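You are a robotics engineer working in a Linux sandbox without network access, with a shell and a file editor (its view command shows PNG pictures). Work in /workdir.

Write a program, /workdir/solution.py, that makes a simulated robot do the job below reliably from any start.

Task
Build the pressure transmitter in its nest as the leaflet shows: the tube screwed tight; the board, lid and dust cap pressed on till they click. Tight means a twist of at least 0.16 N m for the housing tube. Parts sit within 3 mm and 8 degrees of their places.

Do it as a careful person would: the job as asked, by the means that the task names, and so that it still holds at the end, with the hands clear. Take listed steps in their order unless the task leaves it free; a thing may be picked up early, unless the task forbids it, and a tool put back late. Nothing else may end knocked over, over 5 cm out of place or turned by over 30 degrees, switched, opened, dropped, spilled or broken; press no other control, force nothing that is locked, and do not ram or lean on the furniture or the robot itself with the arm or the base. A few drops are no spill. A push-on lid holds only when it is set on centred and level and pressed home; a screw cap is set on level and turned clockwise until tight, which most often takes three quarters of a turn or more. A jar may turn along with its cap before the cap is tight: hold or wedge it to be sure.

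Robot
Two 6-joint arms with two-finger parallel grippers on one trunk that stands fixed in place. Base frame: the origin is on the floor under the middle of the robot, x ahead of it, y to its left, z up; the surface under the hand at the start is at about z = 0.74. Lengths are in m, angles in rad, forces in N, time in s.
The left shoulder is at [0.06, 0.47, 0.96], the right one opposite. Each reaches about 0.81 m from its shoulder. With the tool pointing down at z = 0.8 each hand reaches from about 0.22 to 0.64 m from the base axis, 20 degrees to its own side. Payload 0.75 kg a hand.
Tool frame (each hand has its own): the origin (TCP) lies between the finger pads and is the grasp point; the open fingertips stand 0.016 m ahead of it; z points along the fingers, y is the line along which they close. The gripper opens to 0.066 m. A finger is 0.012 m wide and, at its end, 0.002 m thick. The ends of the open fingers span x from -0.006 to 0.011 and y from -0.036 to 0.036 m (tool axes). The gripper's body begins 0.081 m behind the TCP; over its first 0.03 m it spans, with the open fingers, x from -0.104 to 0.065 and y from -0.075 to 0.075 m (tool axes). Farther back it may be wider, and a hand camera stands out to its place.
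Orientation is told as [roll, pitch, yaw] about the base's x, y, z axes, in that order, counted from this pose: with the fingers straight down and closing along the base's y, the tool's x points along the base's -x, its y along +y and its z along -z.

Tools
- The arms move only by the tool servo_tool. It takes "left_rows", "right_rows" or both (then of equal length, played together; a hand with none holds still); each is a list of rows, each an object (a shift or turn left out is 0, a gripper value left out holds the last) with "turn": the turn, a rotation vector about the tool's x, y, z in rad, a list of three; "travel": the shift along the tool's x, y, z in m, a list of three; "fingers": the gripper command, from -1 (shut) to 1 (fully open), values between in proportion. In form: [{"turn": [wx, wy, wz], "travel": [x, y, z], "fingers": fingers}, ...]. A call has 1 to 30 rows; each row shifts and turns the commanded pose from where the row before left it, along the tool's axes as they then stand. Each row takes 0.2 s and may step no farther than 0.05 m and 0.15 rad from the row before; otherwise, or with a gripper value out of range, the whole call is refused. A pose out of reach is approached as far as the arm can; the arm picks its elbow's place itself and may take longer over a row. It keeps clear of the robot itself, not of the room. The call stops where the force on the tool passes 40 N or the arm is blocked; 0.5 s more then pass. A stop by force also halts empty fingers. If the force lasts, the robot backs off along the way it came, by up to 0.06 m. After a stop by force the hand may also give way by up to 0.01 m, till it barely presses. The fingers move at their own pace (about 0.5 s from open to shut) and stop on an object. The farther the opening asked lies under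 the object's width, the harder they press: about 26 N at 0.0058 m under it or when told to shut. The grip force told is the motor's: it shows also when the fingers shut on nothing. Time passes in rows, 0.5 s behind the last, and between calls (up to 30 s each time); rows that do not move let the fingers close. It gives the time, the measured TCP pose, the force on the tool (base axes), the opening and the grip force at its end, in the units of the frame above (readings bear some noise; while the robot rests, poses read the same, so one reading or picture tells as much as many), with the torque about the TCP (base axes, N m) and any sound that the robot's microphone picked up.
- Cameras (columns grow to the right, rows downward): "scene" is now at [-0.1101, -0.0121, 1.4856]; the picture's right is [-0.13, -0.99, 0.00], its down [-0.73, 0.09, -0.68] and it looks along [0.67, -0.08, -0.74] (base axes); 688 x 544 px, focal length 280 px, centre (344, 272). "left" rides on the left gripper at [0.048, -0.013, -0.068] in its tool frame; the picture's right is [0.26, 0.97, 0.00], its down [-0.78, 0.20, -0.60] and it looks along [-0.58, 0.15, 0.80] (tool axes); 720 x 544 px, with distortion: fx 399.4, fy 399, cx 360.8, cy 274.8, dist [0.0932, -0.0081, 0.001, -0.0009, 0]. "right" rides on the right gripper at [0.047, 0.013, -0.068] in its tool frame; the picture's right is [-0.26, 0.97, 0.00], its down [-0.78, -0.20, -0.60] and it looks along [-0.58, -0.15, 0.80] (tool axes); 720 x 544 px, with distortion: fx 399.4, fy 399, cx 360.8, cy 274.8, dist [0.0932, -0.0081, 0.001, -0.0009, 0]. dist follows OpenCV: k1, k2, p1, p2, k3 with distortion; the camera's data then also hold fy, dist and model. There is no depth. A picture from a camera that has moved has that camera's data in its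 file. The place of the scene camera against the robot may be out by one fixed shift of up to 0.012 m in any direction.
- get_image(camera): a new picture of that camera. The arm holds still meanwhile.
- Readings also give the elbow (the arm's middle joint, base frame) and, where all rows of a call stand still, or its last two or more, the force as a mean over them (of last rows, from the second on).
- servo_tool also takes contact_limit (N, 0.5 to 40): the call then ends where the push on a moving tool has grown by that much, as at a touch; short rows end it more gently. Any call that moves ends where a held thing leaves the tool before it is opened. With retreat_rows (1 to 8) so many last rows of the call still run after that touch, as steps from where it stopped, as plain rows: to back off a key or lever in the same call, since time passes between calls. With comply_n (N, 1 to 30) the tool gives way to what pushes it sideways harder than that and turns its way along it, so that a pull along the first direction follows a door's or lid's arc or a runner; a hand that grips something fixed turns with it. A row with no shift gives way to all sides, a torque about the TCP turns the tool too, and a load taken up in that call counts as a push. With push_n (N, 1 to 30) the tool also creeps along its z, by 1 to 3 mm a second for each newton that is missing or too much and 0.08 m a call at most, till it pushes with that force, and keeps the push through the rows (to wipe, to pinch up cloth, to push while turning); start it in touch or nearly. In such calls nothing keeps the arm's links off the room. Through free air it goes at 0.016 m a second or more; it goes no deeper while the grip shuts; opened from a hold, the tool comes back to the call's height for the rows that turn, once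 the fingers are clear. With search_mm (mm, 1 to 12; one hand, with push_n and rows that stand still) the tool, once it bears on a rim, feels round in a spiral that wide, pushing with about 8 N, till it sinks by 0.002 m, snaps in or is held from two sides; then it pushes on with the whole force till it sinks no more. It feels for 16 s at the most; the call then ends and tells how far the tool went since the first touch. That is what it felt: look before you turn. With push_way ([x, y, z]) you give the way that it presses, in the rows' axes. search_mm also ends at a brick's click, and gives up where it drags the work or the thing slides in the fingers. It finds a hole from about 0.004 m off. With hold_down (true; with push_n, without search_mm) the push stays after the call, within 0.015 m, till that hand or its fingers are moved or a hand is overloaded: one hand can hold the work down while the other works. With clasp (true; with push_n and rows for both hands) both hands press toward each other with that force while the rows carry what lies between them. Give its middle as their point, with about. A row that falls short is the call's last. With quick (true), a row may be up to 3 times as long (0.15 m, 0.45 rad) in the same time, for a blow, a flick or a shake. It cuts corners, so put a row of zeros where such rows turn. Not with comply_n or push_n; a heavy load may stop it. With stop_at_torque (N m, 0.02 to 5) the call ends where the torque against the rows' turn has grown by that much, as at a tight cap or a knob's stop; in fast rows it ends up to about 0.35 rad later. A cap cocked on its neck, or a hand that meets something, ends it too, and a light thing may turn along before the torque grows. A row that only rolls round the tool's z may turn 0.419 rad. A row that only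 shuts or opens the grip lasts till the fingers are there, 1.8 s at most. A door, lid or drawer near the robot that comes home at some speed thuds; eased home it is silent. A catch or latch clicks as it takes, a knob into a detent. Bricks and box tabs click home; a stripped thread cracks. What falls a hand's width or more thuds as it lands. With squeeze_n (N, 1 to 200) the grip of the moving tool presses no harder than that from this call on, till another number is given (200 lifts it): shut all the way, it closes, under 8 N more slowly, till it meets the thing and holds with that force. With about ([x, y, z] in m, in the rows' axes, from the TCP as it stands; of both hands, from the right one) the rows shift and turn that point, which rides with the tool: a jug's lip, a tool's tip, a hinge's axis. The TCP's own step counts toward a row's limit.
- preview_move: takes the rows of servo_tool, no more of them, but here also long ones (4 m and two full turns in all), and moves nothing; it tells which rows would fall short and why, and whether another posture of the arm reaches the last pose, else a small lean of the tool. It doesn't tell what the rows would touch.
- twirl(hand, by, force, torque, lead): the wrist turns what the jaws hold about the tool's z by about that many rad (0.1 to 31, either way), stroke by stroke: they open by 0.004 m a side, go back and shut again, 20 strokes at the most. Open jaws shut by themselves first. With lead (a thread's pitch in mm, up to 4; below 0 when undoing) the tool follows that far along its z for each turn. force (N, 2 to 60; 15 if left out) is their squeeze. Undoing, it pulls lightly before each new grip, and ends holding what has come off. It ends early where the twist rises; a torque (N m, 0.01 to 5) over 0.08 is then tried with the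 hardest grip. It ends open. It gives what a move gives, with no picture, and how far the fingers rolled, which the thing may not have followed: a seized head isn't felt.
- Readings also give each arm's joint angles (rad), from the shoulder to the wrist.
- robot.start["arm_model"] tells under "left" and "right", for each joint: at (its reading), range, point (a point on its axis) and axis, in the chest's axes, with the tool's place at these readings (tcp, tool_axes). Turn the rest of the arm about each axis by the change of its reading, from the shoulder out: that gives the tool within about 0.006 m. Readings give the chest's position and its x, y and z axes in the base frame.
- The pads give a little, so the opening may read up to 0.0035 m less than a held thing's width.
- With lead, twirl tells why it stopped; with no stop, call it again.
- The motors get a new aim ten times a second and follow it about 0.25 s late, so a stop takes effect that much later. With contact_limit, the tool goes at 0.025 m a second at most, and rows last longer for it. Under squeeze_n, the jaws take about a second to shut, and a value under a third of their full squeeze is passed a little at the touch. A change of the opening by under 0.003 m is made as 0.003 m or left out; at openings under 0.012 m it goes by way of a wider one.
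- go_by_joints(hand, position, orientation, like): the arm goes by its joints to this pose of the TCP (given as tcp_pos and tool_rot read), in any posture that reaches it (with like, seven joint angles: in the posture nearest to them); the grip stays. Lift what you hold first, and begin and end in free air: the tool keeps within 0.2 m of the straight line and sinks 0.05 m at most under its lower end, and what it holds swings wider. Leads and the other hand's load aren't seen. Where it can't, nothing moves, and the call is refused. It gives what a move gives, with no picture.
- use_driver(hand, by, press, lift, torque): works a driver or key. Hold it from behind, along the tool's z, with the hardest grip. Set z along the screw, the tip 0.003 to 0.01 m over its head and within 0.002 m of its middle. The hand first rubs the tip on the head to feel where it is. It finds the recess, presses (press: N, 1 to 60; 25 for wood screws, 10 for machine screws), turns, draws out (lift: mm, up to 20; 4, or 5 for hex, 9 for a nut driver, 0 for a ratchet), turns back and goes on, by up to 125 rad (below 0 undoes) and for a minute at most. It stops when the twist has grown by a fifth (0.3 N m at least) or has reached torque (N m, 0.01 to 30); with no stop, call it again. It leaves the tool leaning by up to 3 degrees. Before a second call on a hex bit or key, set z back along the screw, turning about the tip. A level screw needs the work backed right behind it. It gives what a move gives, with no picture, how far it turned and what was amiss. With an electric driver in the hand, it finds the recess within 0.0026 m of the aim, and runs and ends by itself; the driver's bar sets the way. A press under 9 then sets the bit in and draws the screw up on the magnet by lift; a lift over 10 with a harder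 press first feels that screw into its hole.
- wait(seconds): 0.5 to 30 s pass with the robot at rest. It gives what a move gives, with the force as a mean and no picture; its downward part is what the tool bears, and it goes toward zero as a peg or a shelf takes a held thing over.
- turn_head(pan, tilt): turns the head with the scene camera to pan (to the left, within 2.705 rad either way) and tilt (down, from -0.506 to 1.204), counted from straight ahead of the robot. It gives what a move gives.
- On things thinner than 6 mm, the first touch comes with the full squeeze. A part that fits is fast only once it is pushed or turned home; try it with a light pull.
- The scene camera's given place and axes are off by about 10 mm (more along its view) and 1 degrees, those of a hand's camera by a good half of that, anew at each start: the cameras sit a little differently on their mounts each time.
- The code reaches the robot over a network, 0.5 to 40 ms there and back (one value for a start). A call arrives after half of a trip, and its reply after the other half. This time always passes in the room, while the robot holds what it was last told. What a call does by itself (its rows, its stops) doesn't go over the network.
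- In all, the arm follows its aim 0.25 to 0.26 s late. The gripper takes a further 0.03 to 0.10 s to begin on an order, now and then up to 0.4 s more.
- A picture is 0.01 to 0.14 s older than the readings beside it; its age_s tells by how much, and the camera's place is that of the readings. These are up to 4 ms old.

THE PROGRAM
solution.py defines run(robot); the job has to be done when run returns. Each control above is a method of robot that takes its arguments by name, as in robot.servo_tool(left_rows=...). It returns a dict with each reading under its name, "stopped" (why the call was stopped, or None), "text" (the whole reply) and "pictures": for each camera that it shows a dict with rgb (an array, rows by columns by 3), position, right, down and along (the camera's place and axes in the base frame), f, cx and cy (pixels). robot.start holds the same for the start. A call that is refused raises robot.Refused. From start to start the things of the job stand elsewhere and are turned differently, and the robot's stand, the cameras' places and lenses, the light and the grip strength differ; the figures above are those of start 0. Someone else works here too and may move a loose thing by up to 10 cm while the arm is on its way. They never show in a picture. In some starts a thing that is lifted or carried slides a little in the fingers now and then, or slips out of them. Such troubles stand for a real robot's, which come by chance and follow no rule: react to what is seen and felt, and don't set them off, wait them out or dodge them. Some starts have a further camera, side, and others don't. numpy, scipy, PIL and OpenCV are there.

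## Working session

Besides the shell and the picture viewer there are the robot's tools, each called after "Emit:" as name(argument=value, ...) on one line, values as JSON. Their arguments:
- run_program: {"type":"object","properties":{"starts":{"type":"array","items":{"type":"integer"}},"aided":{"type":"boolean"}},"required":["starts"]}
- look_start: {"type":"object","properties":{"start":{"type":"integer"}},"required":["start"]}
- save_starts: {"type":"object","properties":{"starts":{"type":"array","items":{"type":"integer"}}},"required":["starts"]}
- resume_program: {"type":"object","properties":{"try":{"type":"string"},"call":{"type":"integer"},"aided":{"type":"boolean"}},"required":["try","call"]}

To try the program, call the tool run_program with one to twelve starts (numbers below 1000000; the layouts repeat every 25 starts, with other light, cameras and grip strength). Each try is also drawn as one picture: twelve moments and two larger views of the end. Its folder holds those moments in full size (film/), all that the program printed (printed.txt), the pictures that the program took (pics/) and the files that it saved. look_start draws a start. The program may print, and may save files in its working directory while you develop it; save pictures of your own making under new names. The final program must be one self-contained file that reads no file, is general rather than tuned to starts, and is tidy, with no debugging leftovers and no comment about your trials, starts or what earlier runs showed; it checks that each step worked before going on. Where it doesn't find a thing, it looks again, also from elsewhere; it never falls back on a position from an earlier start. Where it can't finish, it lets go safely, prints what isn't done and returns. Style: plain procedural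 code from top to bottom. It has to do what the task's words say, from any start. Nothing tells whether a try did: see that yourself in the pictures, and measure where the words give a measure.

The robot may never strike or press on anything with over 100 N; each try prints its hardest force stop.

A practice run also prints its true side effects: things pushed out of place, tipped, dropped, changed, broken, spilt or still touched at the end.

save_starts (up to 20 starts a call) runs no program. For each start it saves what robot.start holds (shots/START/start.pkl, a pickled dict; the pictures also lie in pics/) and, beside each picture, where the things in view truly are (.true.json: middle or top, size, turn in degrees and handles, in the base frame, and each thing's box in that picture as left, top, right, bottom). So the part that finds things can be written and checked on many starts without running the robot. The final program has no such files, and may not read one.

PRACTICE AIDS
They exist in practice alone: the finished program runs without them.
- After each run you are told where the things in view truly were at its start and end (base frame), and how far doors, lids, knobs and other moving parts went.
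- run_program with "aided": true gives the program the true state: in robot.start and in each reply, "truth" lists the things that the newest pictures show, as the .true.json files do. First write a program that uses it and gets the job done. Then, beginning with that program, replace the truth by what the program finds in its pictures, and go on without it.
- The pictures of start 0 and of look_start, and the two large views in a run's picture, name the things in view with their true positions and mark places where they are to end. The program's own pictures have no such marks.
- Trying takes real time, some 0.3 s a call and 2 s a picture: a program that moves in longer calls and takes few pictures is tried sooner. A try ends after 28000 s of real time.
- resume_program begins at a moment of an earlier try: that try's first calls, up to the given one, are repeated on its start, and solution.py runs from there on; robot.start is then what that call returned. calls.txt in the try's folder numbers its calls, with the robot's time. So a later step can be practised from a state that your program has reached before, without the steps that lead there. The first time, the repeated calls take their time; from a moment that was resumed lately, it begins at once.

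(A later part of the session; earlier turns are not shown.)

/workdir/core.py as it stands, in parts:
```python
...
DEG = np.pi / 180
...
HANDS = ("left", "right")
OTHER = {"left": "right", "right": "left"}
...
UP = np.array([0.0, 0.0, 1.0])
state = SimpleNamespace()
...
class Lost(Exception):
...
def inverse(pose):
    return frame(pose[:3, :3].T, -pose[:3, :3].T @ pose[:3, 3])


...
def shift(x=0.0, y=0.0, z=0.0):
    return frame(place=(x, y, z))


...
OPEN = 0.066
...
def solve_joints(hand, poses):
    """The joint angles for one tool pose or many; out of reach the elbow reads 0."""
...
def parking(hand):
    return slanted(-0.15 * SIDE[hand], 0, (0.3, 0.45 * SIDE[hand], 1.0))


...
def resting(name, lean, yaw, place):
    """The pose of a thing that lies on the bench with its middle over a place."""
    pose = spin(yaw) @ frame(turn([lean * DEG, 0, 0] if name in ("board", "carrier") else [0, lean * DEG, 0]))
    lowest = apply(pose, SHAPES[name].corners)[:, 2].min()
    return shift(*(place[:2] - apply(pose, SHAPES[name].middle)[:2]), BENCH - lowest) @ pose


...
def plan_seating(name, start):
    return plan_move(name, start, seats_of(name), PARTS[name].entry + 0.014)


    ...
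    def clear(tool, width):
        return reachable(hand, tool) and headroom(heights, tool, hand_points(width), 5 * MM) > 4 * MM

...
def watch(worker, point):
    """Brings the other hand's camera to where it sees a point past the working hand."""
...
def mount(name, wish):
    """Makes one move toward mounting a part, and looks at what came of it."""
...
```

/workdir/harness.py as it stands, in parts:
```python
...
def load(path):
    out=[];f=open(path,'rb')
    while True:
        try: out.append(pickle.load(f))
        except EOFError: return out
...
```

Emit:
run_program(starts=[89,90,93,94,95,96,97,98,99,100,101,102], aided=false)

```text
start 89: the program ran to its end; ended at 1181 s after 789 calls; force stops 0; side effects: none; picture: runs/056_start89/film.png
truly, at the start (base frame, m): pressure port middle [0.397, 0.067, 0.766], turned -92.0 degrees; sealing gasket middle [0.372, 0.184, 0.772], turned -99.0 degrees; measuring cell middle [0.452, -0.026, 0.747], turned -76.0 degrees; board carrier middle [0.611, -0.027, 0.752], turned 113.0 degrees; circuit board middle [0.367, 0.149, 0.781], turned -99.0 degrees; housing tube middle [0.621, 0.072, 0.761], turned -22.0 degrees; connector lid middle [0.374, -0.143, 0.754], turned -95.0 degrees; dust cap middle [0.506, 0.178, 0.748], turned -68.0 degrees; parts holder middle [0.374, 0.194, 0.757], turned -99.0 degrees
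truly, at the end (base frame, m): pressure port middle [0.5, 0.05, 0.777], turned -152.0 degrees; housing tube middle [0.5, 0.05, 0.825], turned -157.0 degrees; connector lid middle [0.5, 0.05, 0.873], turned -79.0 degrees; dust cap middle [0.5, 0.05, 0.883], turned -84.0 degrees; parts holder middle [0.374, 0.193, 0.757], turned -99.0 degrees
The transmitter is built.

start 90: the program ran to its end; ended at 1047 s after 712 calls; force stops 0; side effects: none; picture: runs/056_start90/film.png
truly, at the start (base frame, m): pressure port middle [0.489, 0.321, 0.766], turned 135.0 degrees; sealing gasket middle [0.366, 0.199, 0.772], turned -88.0 degrees; measuring cell middle [0.518, 0.108, 0.747], turned -119.0 degrees; board carrier middle [0.516, -0.117, 0.752], turned 88.0 degrees; circuit board middle [0.367, 0.164, 0.781], turned -88.0 degrees; housing tube middle [0.411, -0.29, 0.761], turned 136.0 degrees; connector lid middle [0.494, 0.183, 0.754], turned 149.0 degrees; dust cap middle [0.432, -0.18, 0.748], turned -2.0 degrees; parts holder middle [0.365, 0.209, 0.757], turned -88.0 degrees; transmitter leaflet middle [0.747, -0.052, 0.873], turned -84.0 degrees
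truly, at the end (base frame, m): pressure port middle [0.45, 0.0, 0.777], turned 88.0 degrees; housing tube middle [0.45, 0.0, 0.825], turned -76.0 degrees; connector lid middle [0.45, 0.0, 0.873], turned 134.0 degrees; dust cap middle [0.45, 0.0, 0.883], turned -2.0 degrees; parts holder middle [0.366, 0.209, 0.757], turned -88.0 degrees
The transmitter is built.

start 93: the program ran to its end; ended at 1066 s after 735 calls; force stops 0; side effects: none; picture: runs/056_start93/film.png
truly, at the start (base frame, m): pressure port middle [0.358, 0.097, 0.766], turned -75.0 degrees; sealing gasket middle [0.575, 0.107, 0.772], turned -83.0 degrees; measuring cell middle [0.489, -0.234, 0.747], turned 164.0 degrees; board carrier middle [0.482, 0.163, 0.752], turned 139.0 degrees; circuit board middle [0.58, 0.072, 0.781], turned -83.0 degrees; housing tube middle [0.554, -0.027, 0.761], turned 24.0 degrees; connector lid middle [0.502, -0.167, 0.754], turned -40.0 degrees; dust cap middle [0.568, -0.111, 0.748], turned 100.0 degrees; parts holder middle [0.574, 0.117, 0.757], turned -83.0 degrees
truly, at the end (base frame, m): pressure port middle [0.45, -0.05, 0.777], turned -32.0 degrees; housing tube middle [0.45, -0.05, 0.825], turned -51.0 degrees; connector lid middle [0.45, -0.05, 0.873], turned -25.0 degrees; dust cap middle [0.45, -0.05, 0.883], turned 122.0 degrees
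The transmitter is built.

start 94: the program ran to its end; ended at 754 s after 509 calls; force stops 0; side effects: none; picture: runs/056_start94/film.png
truly, at the start (base frame, m): pressure port middle [0.316, 0.06, 0.766], turned -44.0 degrees; sealing gasket middle [0.462, -0.007, 0.772], turned -68.0 degrees; measuring cell middle [0.605, 0.105, 0.747], turned 4.0 degrees; board carrier middle [0.566, 0.015, 0.752], turned 113.0 degrees; circuit board middle [0.475, -0.04, 0.781], turned -68.0 degrees; housing tube middle [0.531, -0.298, 0.76], turned 5.0 degrees; connector lid middle [0.362, -0.141, 0.754], turned 60.0 degrees; dust cap middle [0.45, -0.513, 0.748], turned -92.0 degrees; parts holder middle [0.458, 0.002, 0.757], turned -68.0 degrees; transmitter leaflet middle [0.739, -0.265, 0.873], turned -95.0 degrees
truly, at the end (base frame, m): pressure port middle [0.5, -0.2, 0.777], turned -30.0 degrees; sealing gasket middle [0.501, -0.2, 0.797], turned -135.0 degrees; measuring cell middle [0.501, -0.2, 0.806], turned -55.0 degrees; board carrier middle [0.501, -0.2, 0.819], turned 92.0 degrees; circuit board middle [0.501, -0.2, 0.836], turned -88.0 degrees; housing tube middle [0.357, -0.259, 0.76], turned 145.0 degrees; connector lid middle [0.362, -0.141, 0.754], turned 60.0 degrees; dust cap middle [0.45, -0.513, 0.748], turned -92.0 degrees
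Stopped: the other hand cannot watch the tube.
Not done: tube, lid, cap.

start 95: the program ran to its end; ended at 1283 s after 893 calls; force stops 0; side effects: none; picture: runs/056_start95/film.png
truly, at the start (base frame, m): pressure port middle [0.485, 0.199, 0.76], turned 79.0 degrees; sealing gasket middle [0.575, 0.212, 0.772], turned -63.0 degrees; measuring cell middle [0.556, -0.085, 0.747], turned 99.0 degrees; board carrier middle [0.492, 0.098, 0.752], turned 154.0 degrees; circuit board middle [0.59, 0.181, 0.781], turned -63.0 degrees; housing tube middle [0.39, -0.008, 0.761], turned -146.0 degrees; connector lid middle [0.485, -0.119, 0.754], turned -60.0 degrees; dust cap middle [0.465, -0.177, 0.748], turned -88.0 degrees; parts holder middle [0.57, 0.221, 0.757], turned -63.0 degrees
truly, at the end (base frame, m): pressure port middle [0.5, 0.0, 0.777], turned -90.0 degrees; housing tube middle [0.5, 0.0, 0.825], turned 180.0 degrees; connector lid middle [0.5, 0.0, 0.873], turned -60.0 degrees; dust cap middle [0.5, 0.0, 0.883], turned -89.0 degrees; parts holder middle [0.57, 0.221, 0.757], turned -63.0 degrees
The transmitter is built.

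start 96: the program ran to its end; ended at 1117 s after 782 calls; force stops 0; side effects: none; picture: runs/056_start96/film.png
truly, at the start (base frame, m): pressure port middle [0.321, 0.218, 0.766], turned -114.0 degrees; sealing gasket middle [0.516, 0.221, 0.772], turned -57.0 degrees; measuring cell middle [0.571, -0.019, 0.747], turned 156.0 degrees; board carrier middle [0.518, 0.082, 0.752], turned 136.0 degrees; circuit board middle [0.535, 0.192, 0.781], turned -57.0 degrees; housing tube middle [0.489, -0.079, 0.761], turned -8.0 degrees; connector lid middle [0.32, -0.253, 0.754], turned -174.0 degrees; dust cap middle [0.447, -0.285, 0.748], turned 28.0 degrees; parts holder middle [0.511, 0.229, 0.757], turned -57.0 degrees
truly, at the end (base frame, m): pressure port middle [0.45, 0.0, 0.777], turned -152.0 degrees; housing tube middle [0.45, 0.0, 0.825], turned 77.0 degrees; connector lid middle [0.45, 0.0, 0.873], turned 143.0 degrees; dust cap middle [0.45, 0.0, 0.883], turned 42.0 degrees; parts holder middle [0.511, 0.229, 0.757], turned -57.0 degrees
The transmitter is built.

start 97: the program ran to its end; ended at 13245 s after 6623 calls; force stops 0; side effects: none; picture: runs/056_start97/film.png
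truly, at the start (base frame, m): pressure port middle [0.577, 0.299, 0.766], turned 153.0 degrees; sealing gasket middle [0.553, 0.162, 0.772], turned -68.0 degrees; measuring cell middle [0.39, -0.039, 0.747], turned -137.0 degrees; board carrier middle [0.29, 0.142, 0.752], turned 20.0 degrees; circuit board middle [0.566, 0.129, 0.781], turned -68.0 degrees; housing tube middle [0.634, -0.33, 0.761], turned 26.0 degrees; connector lid middle [0.452, -0.22, 0.754], turned -133.0 degrees; parts holder middle [0.55, 0.171, 0.757], turned -68.0 degrees
truly, at the end (base frame, m): pressure port middle [0.5, 0.0, 0.777], turned -150.0 degrees; board carrier middle [0.5, 0.0, 0.819], turned 93.0 degrees; circuit board middle [0.5, 0.0, 0.836], turned -88.0 degrees; housing tube middle [0.612, -0.341, 0.78], turned -177.0 degrees; connector lid middle [0.452, -0.22, 0.754], turned -133.0 degrees; dust cap middle [0.59, 0.059, 0.748], turned 54.0 degrees
Not done: tube, lid, cap.

start 98: the program ran to its end; ended at 1306 s after 808 calls; force stops 0; side effects: none; picture: runs/056_start98/film.png
truly, at the start (base frame, m): pressure port middle [0.427, 0.084, 0.766], turned -110.0 degrees; sealing gasket middle [0.428, 0.221, 0.772], turned -76.0 degrees; measuring cell middle [0.481, -0.117, 0.747], turned -12.0 degrees; board carrier middle [0.553, 0.345, 0.752], turned -37.0 degrees; circuit board middle [0.436, 0.187, 0.781], turned -76.0 degrees; housing tube middle [0.356, -0.079, 0.761], turned 151.0 degrees; connector lid middle [0.384, 0.011, 0.754], turned -158.0 degrees; dust cap middle [0.355, -0.177, 0.748], turned -141.0 degrees; parts holder middle [0.425, 0.23, 0.757], turned -76.0 degrees; transmitter leaflet middle [0.699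, -0.107, 0.873], turned -92.0 degrees
truly, at the end (base frame, m): pressure port middle [0.45, 0.0, 0.777], turned -152.0 degrees; housing tube middle [0.45, 0.0, 0.825], turned -60.0 degrees; connector lid middle [0.384, 0.011, 0.754], turned -158.0 degrees; dust cap middle [0.355, -0.177, 0.748], turned -141.0 degrees; parts holder middle [0.427, 0.23, 0.757], turned -75.0 degrees
Stopped: the tube has taken its thread but does not come tight on its seat.
Not done: tube, lid, cap.

start 99: the program ran to its end; ended at 1018 s after 679 calls; force stops 0; side effects: none; picture: runs/056_start99/film.png
truly, at the start (base frame, m): pressure port middle [0.338, 0.02, 0.766], turned 70.0 degrees; sealing gasket middle [0.413, 0.233, 0.772], turned -116.0 degrees; measuring cell middle [0.425, 0.026, 0.747], turned 106.0 degrees; board carrier middle [0.547, 0.095, 0.752], turned 176.0 degrees; circuit board middle [0.397, 0.201, 0.781], turned -116.0 degrees; housing tube middle [0.59, -0.232, 0.761], turned 90.0 degrees; connector lid middle [0.27, -0.152, 0.754], turned -37.0 degrees; dust cap middle [0.362, -0.077, 0.748], turned 152.0 degrees; parts holder middle [0.417, 0.242, 0.757], turned -116.0 degrees
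truly, at the end (base frame, m): pressure port middle [0.45, 0.1, 0.777], turned 89.0 degrees; housing tube middle [0.45, 0.1, 0.825], turned -97.0 degrees; connector lid middle [0.45, 0.1, 0.873], turned 10.0 degrees; dust cap middle [0.45, 0.1, 0.883], turned 177.0 degrees; parts holder middle [0.417, 0.241, 0.757], turned -116.0 degrees
The transmitter is built.

start 100: the program ran to its end; ended at 980 s after 692 calls; force stops 0; side effects: none; picture: runs/056_start100/film.png
truly, at the start (base frame, m): pressure port middle [0.354, 0.103, 0.766], turned 108.0 degrees; sealing gasket middle [0.497, 0.217, 0.772], turned -84.0 degrees; measuring cell middle [0.35, 0.226, 0.747], turned -161.0 degrees; board carrier middle [0.388, -0.038, 0.752], turned 143.0 degrees; circuit board middle [0.501, 0.183, 0.781], turned -84.0 degrees; housing tube middle [0.398, -0.266, 0.761], turned 33.0 degrees; connector lid middle [0.479, -0.174, 0.754], turned -147.0 degrees; dust cap middle [0.555, -0.16, 0.748], turned -34.0 degrees; parts holder middle [0.496, 0.227, 0.757], turned -84.0 degrees
truly, at the end (base frame, m): pressure port middle [0.45, 0.0, 0.777], turned 88.0 degrees; housing tube middle [0.45, 0.0, 0.825], turned -76.0 degrees; connector lid middle [0.45, 0.0, 0.873], turned -130.0 degrees; dust cap middle [0.45, 0.0, 0.883], turned -31.0 degrees; parts holder middle [0.497, 0.227, 0.757], turned -83.0 degrees
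The transmitter is built.

start 101: the program ran to its end; ended at 1011 s after 684 calls; force stops 0; side effects: none; picture: runs/056_start101/film.png
truly, at the start (base frame, m): pressure port middle [0.543, 0.083, 0.766], turned -62.0 degrees; sealing gasket middle [0.438, 0.134, 0.772], turned -91.0 degrees; measuring cell middle [0.451, 0.256, 0.747], turned -76.0 degrees; board carrier middle [0.513, -0.044, 0.752], turned 55.0 degrees; circuit board middle [0.438, 0.099, 0.781], turned -91.0 degrees; housing tube middle [0.414, -0.259, 0.761], turned -66.0 degrees; connector lid middle [0.445, -0.16, 0.754], turned 113.0 degrees; dust cap middle [0.515, -0.115, 0.748], turned 138.0 degrees; parts holder middle [0.438, 0.144, 0.757], turned -91.0 degrees
truly, at the end (base frame, m): pressure port middle [0.45, 0.0, 0.777], turned -151.0 degrees; housing tube middle [0.45, 0.0, 0.825], turned -70.0 degrees; connector lid middle [0.45, 0.0, 0.873], turned 114.0 degrees; dust cap middle [0.45, 0.0, 0.883], turned 142.0 degrees; parts holder middle [0.438, 0.144, 0.757], turned -91.0 degrees
The transmitter is built.

start 102: the program ran to its end; ended at 1100 s after 730 calls; force stops 0; side effects: none; picture: runs/056_start102/film.png
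truly, at the start (base frame, m): pressure port middle [0.399, 0.102, 0.766], turned 15.0 degrees; sealing gasket middle [0.501, 0.256, 0.772], turned -81.0 degrees; measuring cell middle [0.607, 0.18, 0.747], turned -77.0 degrees; board carrier middle [0.558, 0.077, 0.752], turned 55.0 degrees; circuit board middle [0.507, 0.221, 0.781], turned -81.0 degrees; housing tube middle [0.565, -0.004, 0.761], turned -27.0 degrees; connector lid middle [0.518, -0.179, 0.754], turned 6.0 degrees; dust cap middle [0.447, -0.019, 0.748], turned -178.0 degrees; parts holder middle [0.5, 0.266, 0.757], turned -81.0 degrees
truly, at the end (base frame, m): pressure port middle [0.5, 0.1, 0.777], turned 29.0 degrees; housing tube middle [0.5, 0.1, 0.825], turned 72.0 degrees; connector lid middle [0.5, 0.1, 0.873], turned -22.0 degrees; dust cap middle [0.5, 0.1, 0.883], turned -176.0 degrees; parts holder middle [0.5, 0.266, 0.757], turned -81.0 degrees
The transmitter is built.
```

```bash
cd /workdir; ls runs/056_start98 runs/056_start98/pics | head -20; ls runs/056_start98/pics | wc -l; tail -5 runs/056_start98/calls.txt | cut -c1-300; grep -c . runs/056_start9[478]/calls.txt; grep -n "stop" runs/056_start98/calls.txt | cut -c1-200 | tail -40
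```

```text
runs/056_start98:
calls.txt
film
film.png
pics
printed.txt
solution.py

runs/056_start98/pics:
000_left.json
000_left.png
000_right.json
000_right.png
000_scene.json
000_scene.png
004_scene.json
004_scene.png
006_left.json
006_left.png
008_left.json
178
804 1294.3 s get_image
805 1300.0 s servo_tool
806 1300.8 s go_by_joints
807 1305.5 s servo_tool
808 1306.3 s go_by_joints
runs/056_start94/calls.txt:509
runs/056_start97/calls.txt:6623
runs/056_start98/calls.txt:808
```

View /workdir/runs/056_start97/film.png

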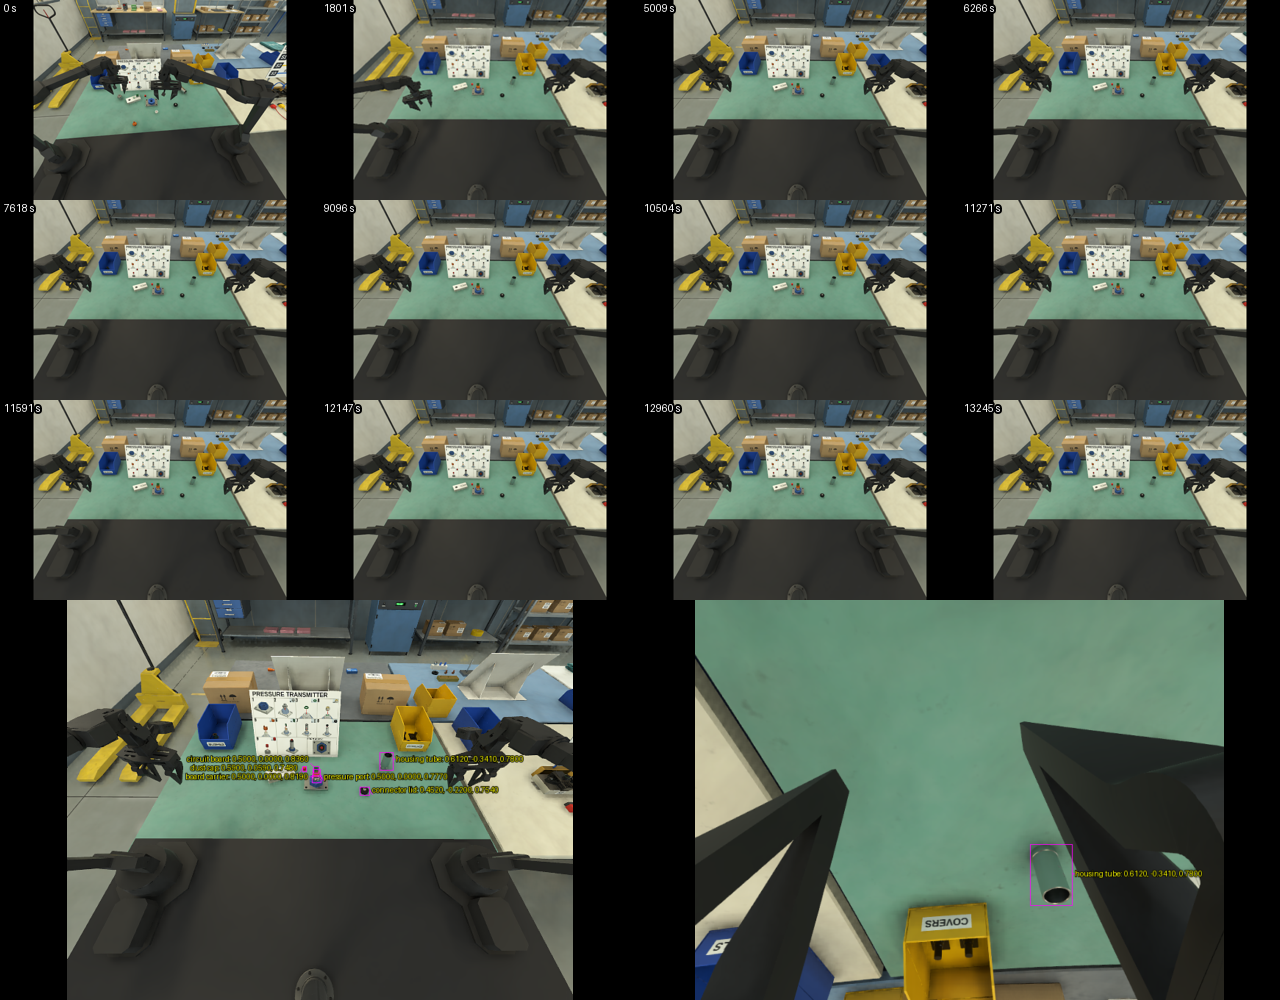

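```bash
cd /workdir && ls runs/056_start98/pics/*.png | tail -22 | xargs -n1 basename | tr '\n' ' '; echo; ls runs/056_start94/pics/*.png | tail -14 | xargs -n1 basename | tr '\n' ' '; echo; sed -n '520,808p' runs/056_start98/calls.txt | awk '{printf "%s:%s:%s ", $1,$2,substr($4,1,2)}'; echo; sed -n '470,509p' runs/056_start94/calls.txt | awk '{printf "%s:%s:%s ", $1,$2,substr($4,1,2)}'; cat runs/056_start98/pics/$(ls runs/056_start98/pics | grep json | tail -1)
```

```text
316_scene.png 319_left.png 321_left.png 341_left.png 342_right.png 352_left.png 353_right.png 374_left.png 375_right.png 381_scene.png 384_right.png 386_right.png 407_right.png 408_left.png 412_right.png 413_left.png 469_left.png 470_right.png 666_left.png 667_right.png 858_left.png 859_right.png 
422_right.png 446_right.png 447_left.png 451_right.png 452_left.png 472_left.png 473_right.png 478_scene.png 481_right.png 483_right.png 515_right.png 518_scene.png 521_right.png 523_right.png 
520:761.6:se 521:765.1:se 522:765.9:go 523:766.9:se 524:768.1:se 525:769.5:se 526:773.8:se 527:774.7:se 528:778.3:se 529:779.0:go 530:779.9:se 531:781.1:se 532:782.5:se 533:787.2:se 534:788.0:se 535:791.5:se 536:792.2:go 537:793.2:se 538:794.1:se 539:795.2:se 540:796.1:se 541:797.3:se 542:798.2:se 543:802.5:se 544:803.5:se 545:807.0:se 546:807.7:go 547:808.7:se 548:809.8:se 549:811.2:se 550:817.1:se 551:818.1:se 552:821.8:se 553:822.5:go 554:823.5:se 555:824.6:se 556:826.0:se 557:831.5:se 558:832.5:se 559:836.0:se 560:836.8:go 561:837.7:se 562:838.6:se 563:839.8:se 564:840.7:se 565:845.0:se 566:845.9:se 567:849.7:se 568:850.4:go 569:851.3:se 570:852.5:se 571:853.4:se 572:857.7:se 573:858.6:se 574:862.4:se 575:863.1:go 576:864.0:se 577:865.2:se 578:866.6:se 579:870.9:se 580:871.9:se 581:875.4:se 582:876.1:go 583:877.1:se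 584:878.2:se 585:879.6:se 586:884.0:se 587:884.7:se 588:888.2:se 589:889.0:go 590:889.9:se 591:891.0:se 592:892.5:se 593:896.8:se 594:897.7:se 595:901.3:se 596:902.0:go 597:902.9:se 598:904.0:se 599:905.5:se 600:909.8:se 601:910.7:se 602:914.2:se 603:915.0:go 604:915.9:se 605:917.1:se 606:918.0:se 607:919.1:se 608:920.1:se 609:924.4:se 610:925.3:se 611:929.0:se 612:930.0:se 613:932.5:se 614:933.8:se 615:936.7:se 616:941.5:se 617:941.5:ge 618:941.5:ge 619:947.1:se 620:947.8:go 621:948.7:se 622:952.0:se 623:954.3:se 624:955.0:go 625:956.0:se 626:956.9:se 627:958.0:se 628:959.5:se 629:963.8:se 630:964.7:se 631:968.3:se 632:969.0:go 633:970.1:se 634:971.0:se 635:977.0:se 636:977.9:se 637:981.4:se 638:982.2:go 639:983.3:se 640:984.2:se 641:989.8:se 642:990.9:se 643:994.4:se 644:995.2:go 645:996.1:se 646:997.0:se 647:998.2:se 648:999.6:se 649:1005.1:se 650:1006.0:se 651:1009.6:se 652:1010.3:go 653:1011.5:se 654:1012.4:se 655:1013.5:se 656:1015.0:se 657:1020.5:se 658:1021.2:se 659:1024.7:se 660:1025.5:go 661:1026.6:se 662:1028.0:se 663:1032.8:se 664:1033.5:se 665:1037.0:se 666:1037.8:go 667:1038.7:se 668:1039.8:se 669:1041.2:se 670:1045.6:se 671:1046.5:se 672:1050.0:se 673:1050.8:go 674:1051.9:se 675:1052.8:se 676:1057.1:se 677:1058.1:se 678:1061.6:se 679:1062.3:go 680:1063.5:se 681:1064.4:se 682:1065.5:se 683:1066.5:se 684:1067.6:se 685:1068.5:se 686:1072.8:se 687:1073.6:se 688:1077.1:se 689:1077.8:go 690:1078.8:se 691:1079.9:se 692:1080.8:se 693:1085.2:se 694:1086.1:se 695:1089.6:se 696:1090.4:go 697:1091.3:se 698:1092.5:se 699:1093.4:se 700:1097.7:se 701:1098.6:se 702:1102.2:se 703:1102.9:go 704:1104.0:se 705:1105.5:se 706:1109.8:se 707:1110.7:se 708:1114.2:se 709:1115.0:go 710:1116.1:se 711:1117.0:se 712:1118.0:se 713:1119.1:se 714:1120.5:se 715:1124.8:se 716:1125.8:se 717:1129.3:se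 718:1130.0:go 719:1131.2:se 720:1132.6:se 721:1137.3:se 722:1138.2:se 723:1141.8:se 724:1142.5:go 725:1143.7:se 726:1144.6:se 727:1150.9:se 728:1151.8:se 729:1155.4:se 730:1156.1:go 731:1157.2:se 732:1158.2:se 733:1159.3:se 734:1160.2:se 735:1161.3:se 736:1162.3:se 737:1163.4:se 738:1164.8:se 739:1169.2:se 740:1170.1:se 741:1173.6:se 742:1174.4:go 743:1175.3:se 744:1176.2:se 745:1177.4:se 746:1178.8:se 747:1183.1:se 748:1184.0:se 749:1187.6:se 750:1188.3:go 751:1189.3:se 752:1190.4:se 753:1191.8:se 754:1196.2:se 755:1197.1:se 756:1200.6:se 757:1201.3:go 758:1202.3:se 759:1203.4:se 760:1204.8:se 761:1210.8:se 762:1211.5:se 763:1215.0:se 764:1215.8:go 765:1216.7:se 766:1217.8:se 767:1219.3:se 768:1223.6:se 769:1224.7:se 770:1228.5:se 771:1229.2:go 772:1230.1:se 773:1231.3:se 774:1232.2:se 775:1237.3:se 776:1238.3:se 777:1241.8:se 778:1242.5:go 779:1243.7:se 780:1245.1:se 781:1250.6:se 782:1251.5:se 783:1255.1:se 784:1255.8:go 785:1256.7:se 786:1257.9:se 787:1258.8:se 788:1263.1:se 789:1264.0:se 790:1267.6:se 791:1268.3:go 792:1269.2:se 793:1270.4:se 794:1271.8:se 795:1277.3:se 796:1278.2:se 797:1281.8:se 798:1282.7:se 799:1285.3:se 800:1286.5:se 801:1289.5:se 802:1294.2:se 803:1294.2:ge 804:1294.3:ge 805:1300.0:se 806:1300.8:go 807:1305.5:se 808:1306.3:go 
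470:693.6:se 471:695.4:se 472:697.6:se 473:697.6:ge 474:702.6:se 475:703.3:go 476:703.3:ge 477:704.4:se 478:708.5:se 479:708.5:ge 480:710.8:se 481:710.8:ge 482:711.9:se 483:712.8:se 484:713.9:se 485:714.8:se 486:715.9:se 487:718.1:se 488:719.0:se 489:719.9:se 490:721.0:se 491:721.9:se 492:724.2:se 493:729.7:se 494:735.4:se 495:736.9:se 496:737.8:se 497:738.8:se 498:739.7:se 499:740.6:se 500:741.5:se 501:742.4:se 502:743.4:se 503:744.3:se 504:745.2:se 505:746.3:se 506:747.2:se 507:749.7:se 508:753.7:se 509:754.4:go {"position": [0.3603, -0.1289, 0.8825], "right": [-0.8564, 0.5141, 0.0454], "down": [0.2445, 0.3267, 0.913], "along": [0.4546, 0.7931, -0.4056], "f": 399.4, "cx": 360.8, "cy": 274.8, "fy": 399.0, "dist": [0.0932, -0.0081, 0.001, -0.0009, 0], "model": "radial", "age_s": 0.019}
```

```bash
cd /workdir && ls -d runs/*start{19,44,69}/ck_board.pkl; cat > t41.py <<'EOF'
import pickle,glob,numpy as np,core as c,sys,itertools
from core import *
np.set_printoptions(precision=2,suppress=True,linewidth=200)
n,d=pickle.load(open(sys.argv[1],'rb'));state.failures={h:[] for h in HANDS};vars(c.state).update(d)
poses={h:parking(h) for h in HANDS};c.tool_pose=lambda h:poses[h];c.opening=lambda h:0.04 if h in state.held else OPEN
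got=[]
c.travel=lambda h,p:got.append(p) or True
rng=np.random.default_rng(0);seen=set()
for yaw in range(0,360,20):
  for pos in ((0.38,-0.27),(0.36,0.1)):
    state.held={};state.things['tube']=resting('tube',90.6,yaw*DEG,np.array([*pos,.74]))
    m=plan_seating('tube',state.things['tube'])
    if m.cost>25: continue
    poses={h:parking(h) for h in HANDS};poses[m.hand]=shift(z=0.085)@m.goal@m.grip['tool'];state.held={m.hand:('tube',inverse(m.grip['tool']))};del state.things['tube'];got.clear()
    key=(m.hand,*np.round(poses[m.hand][:3,2],1))
    if key in seen: continue
    seen.add(key)
    ok=watch(m.hand,m.goal[:3,3]+0.06*UP)
    o=OTHER[m.hand]
    print(yaw,m.hand,round(m.cost,1),'z',poses[m.hand][:3,2],'x',poses[m.hand][:3,0],ok,*( (np.linalg.norm((got[0]@state.mount[o])[:3,3]-m.goal[:3,3]-0.06*UP).round(3),got[0][:3,2],solve_joints(o,got[0])) if ok else ()))
EOF
python3 t41.py runs/049_start44/ck_board.pkl
```

```text
runs/043_start19/ck_board.pkl
runs/043_start69/ck_board.pkl
runs/046_start69/ck_board.pkl
runs/049_start44/ck_board.pkl
0 right 10.3 z [-0.21  0.78 -0.59] x [ 0.15 -0.57 -0.81] True 0.164 [ 0.21 -0.63 -0.74] [-0.91  1.14  0.5  -0.31  0.82  0.46]
20 right 18.2 z [ 0.62 -0.61 -0.5 ] x [ 0.36 -0.35  0.87] True 0.304 [-0.04 -0.53 -0.85] [-0.69  0.85  0.77 -0.48  1.21  1.07]
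180 right 13.4 z [ 0.65 -0.64 -0.41] x [ 0.29 -0.29  0.91] True 0.304 [-0.04 -0.53 -0.85] [-0.69  0.85  0.77 -0.48  1.21  1.07]
180 right 13.0 z [ 0.37 -0.64 -0.67] x [ 0.34 -0.58  0.74] False
220 right 9.3 z [ 0.41 -0.7  -0.59] x [ 0.3  -0.51  0.81] False
300 right 11.1 z [ 0.34 -0.58 -0.74] x [ 0.37 -0.64  0.67] True 0.304 [ 0.   -0.67 -0.74] [-0.67  0.71  1.23 -0.77  0.85  1.32]
```

```bash
cd /workdir && python3 - <<'EOF'
import glob,json,cv2,numpy as np
fs=sorted(glob.glob('runs/056_start97/pics/*.json'),key=lambda f:int(f.split('/')[-1].split('_')[0]))
print(len(fs));ims=[];P=np.array([0.612,-0.341,0.78]);names=[]
for f in fs:
    n=int(f.split('/')[-1].split('_')[0])
    if n<340 or n>900: continue
    j=json.load(open(f));d=P-j['position'];z=d@j['along'];u=d@j['right']/z*j['f']+j['cx'];v=d@j['down']/z*j['f']+j['cy']
    if z>0 and 40<u<680 and 40<v<500 and ('scene' in f or z<0.33):
        im=cv2.imread(f.replace('json','png'));w=int(0.16/z*j['f'])
        im=cv2.copyMakeBorder(im,400,400,400,400,0)[int(v)+400-w//2:int(v)+400+w//2,int(u)+400-w//2:int(u)+400+w//2]
        im=cv2.resize(im,(260,260),interpolation=cv2.INTER_CUBIC)
        if 'scene' not in f: im=im[::-1,::-1].copy()
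        cv2.putText(im,f.split('/')[-1][:-5],(4,16),0,.55,(0,255,255),2);ims.append(im)
ims=ims[:20]
while len(ims)%5: ims.append(ims[0]*0)
cv2.imwrite('v/a.png',np.vstack([np.hstack(ims[i:i+5]) for i in range(0,len(ims),5)]))
EOF
```

```text
2126
```

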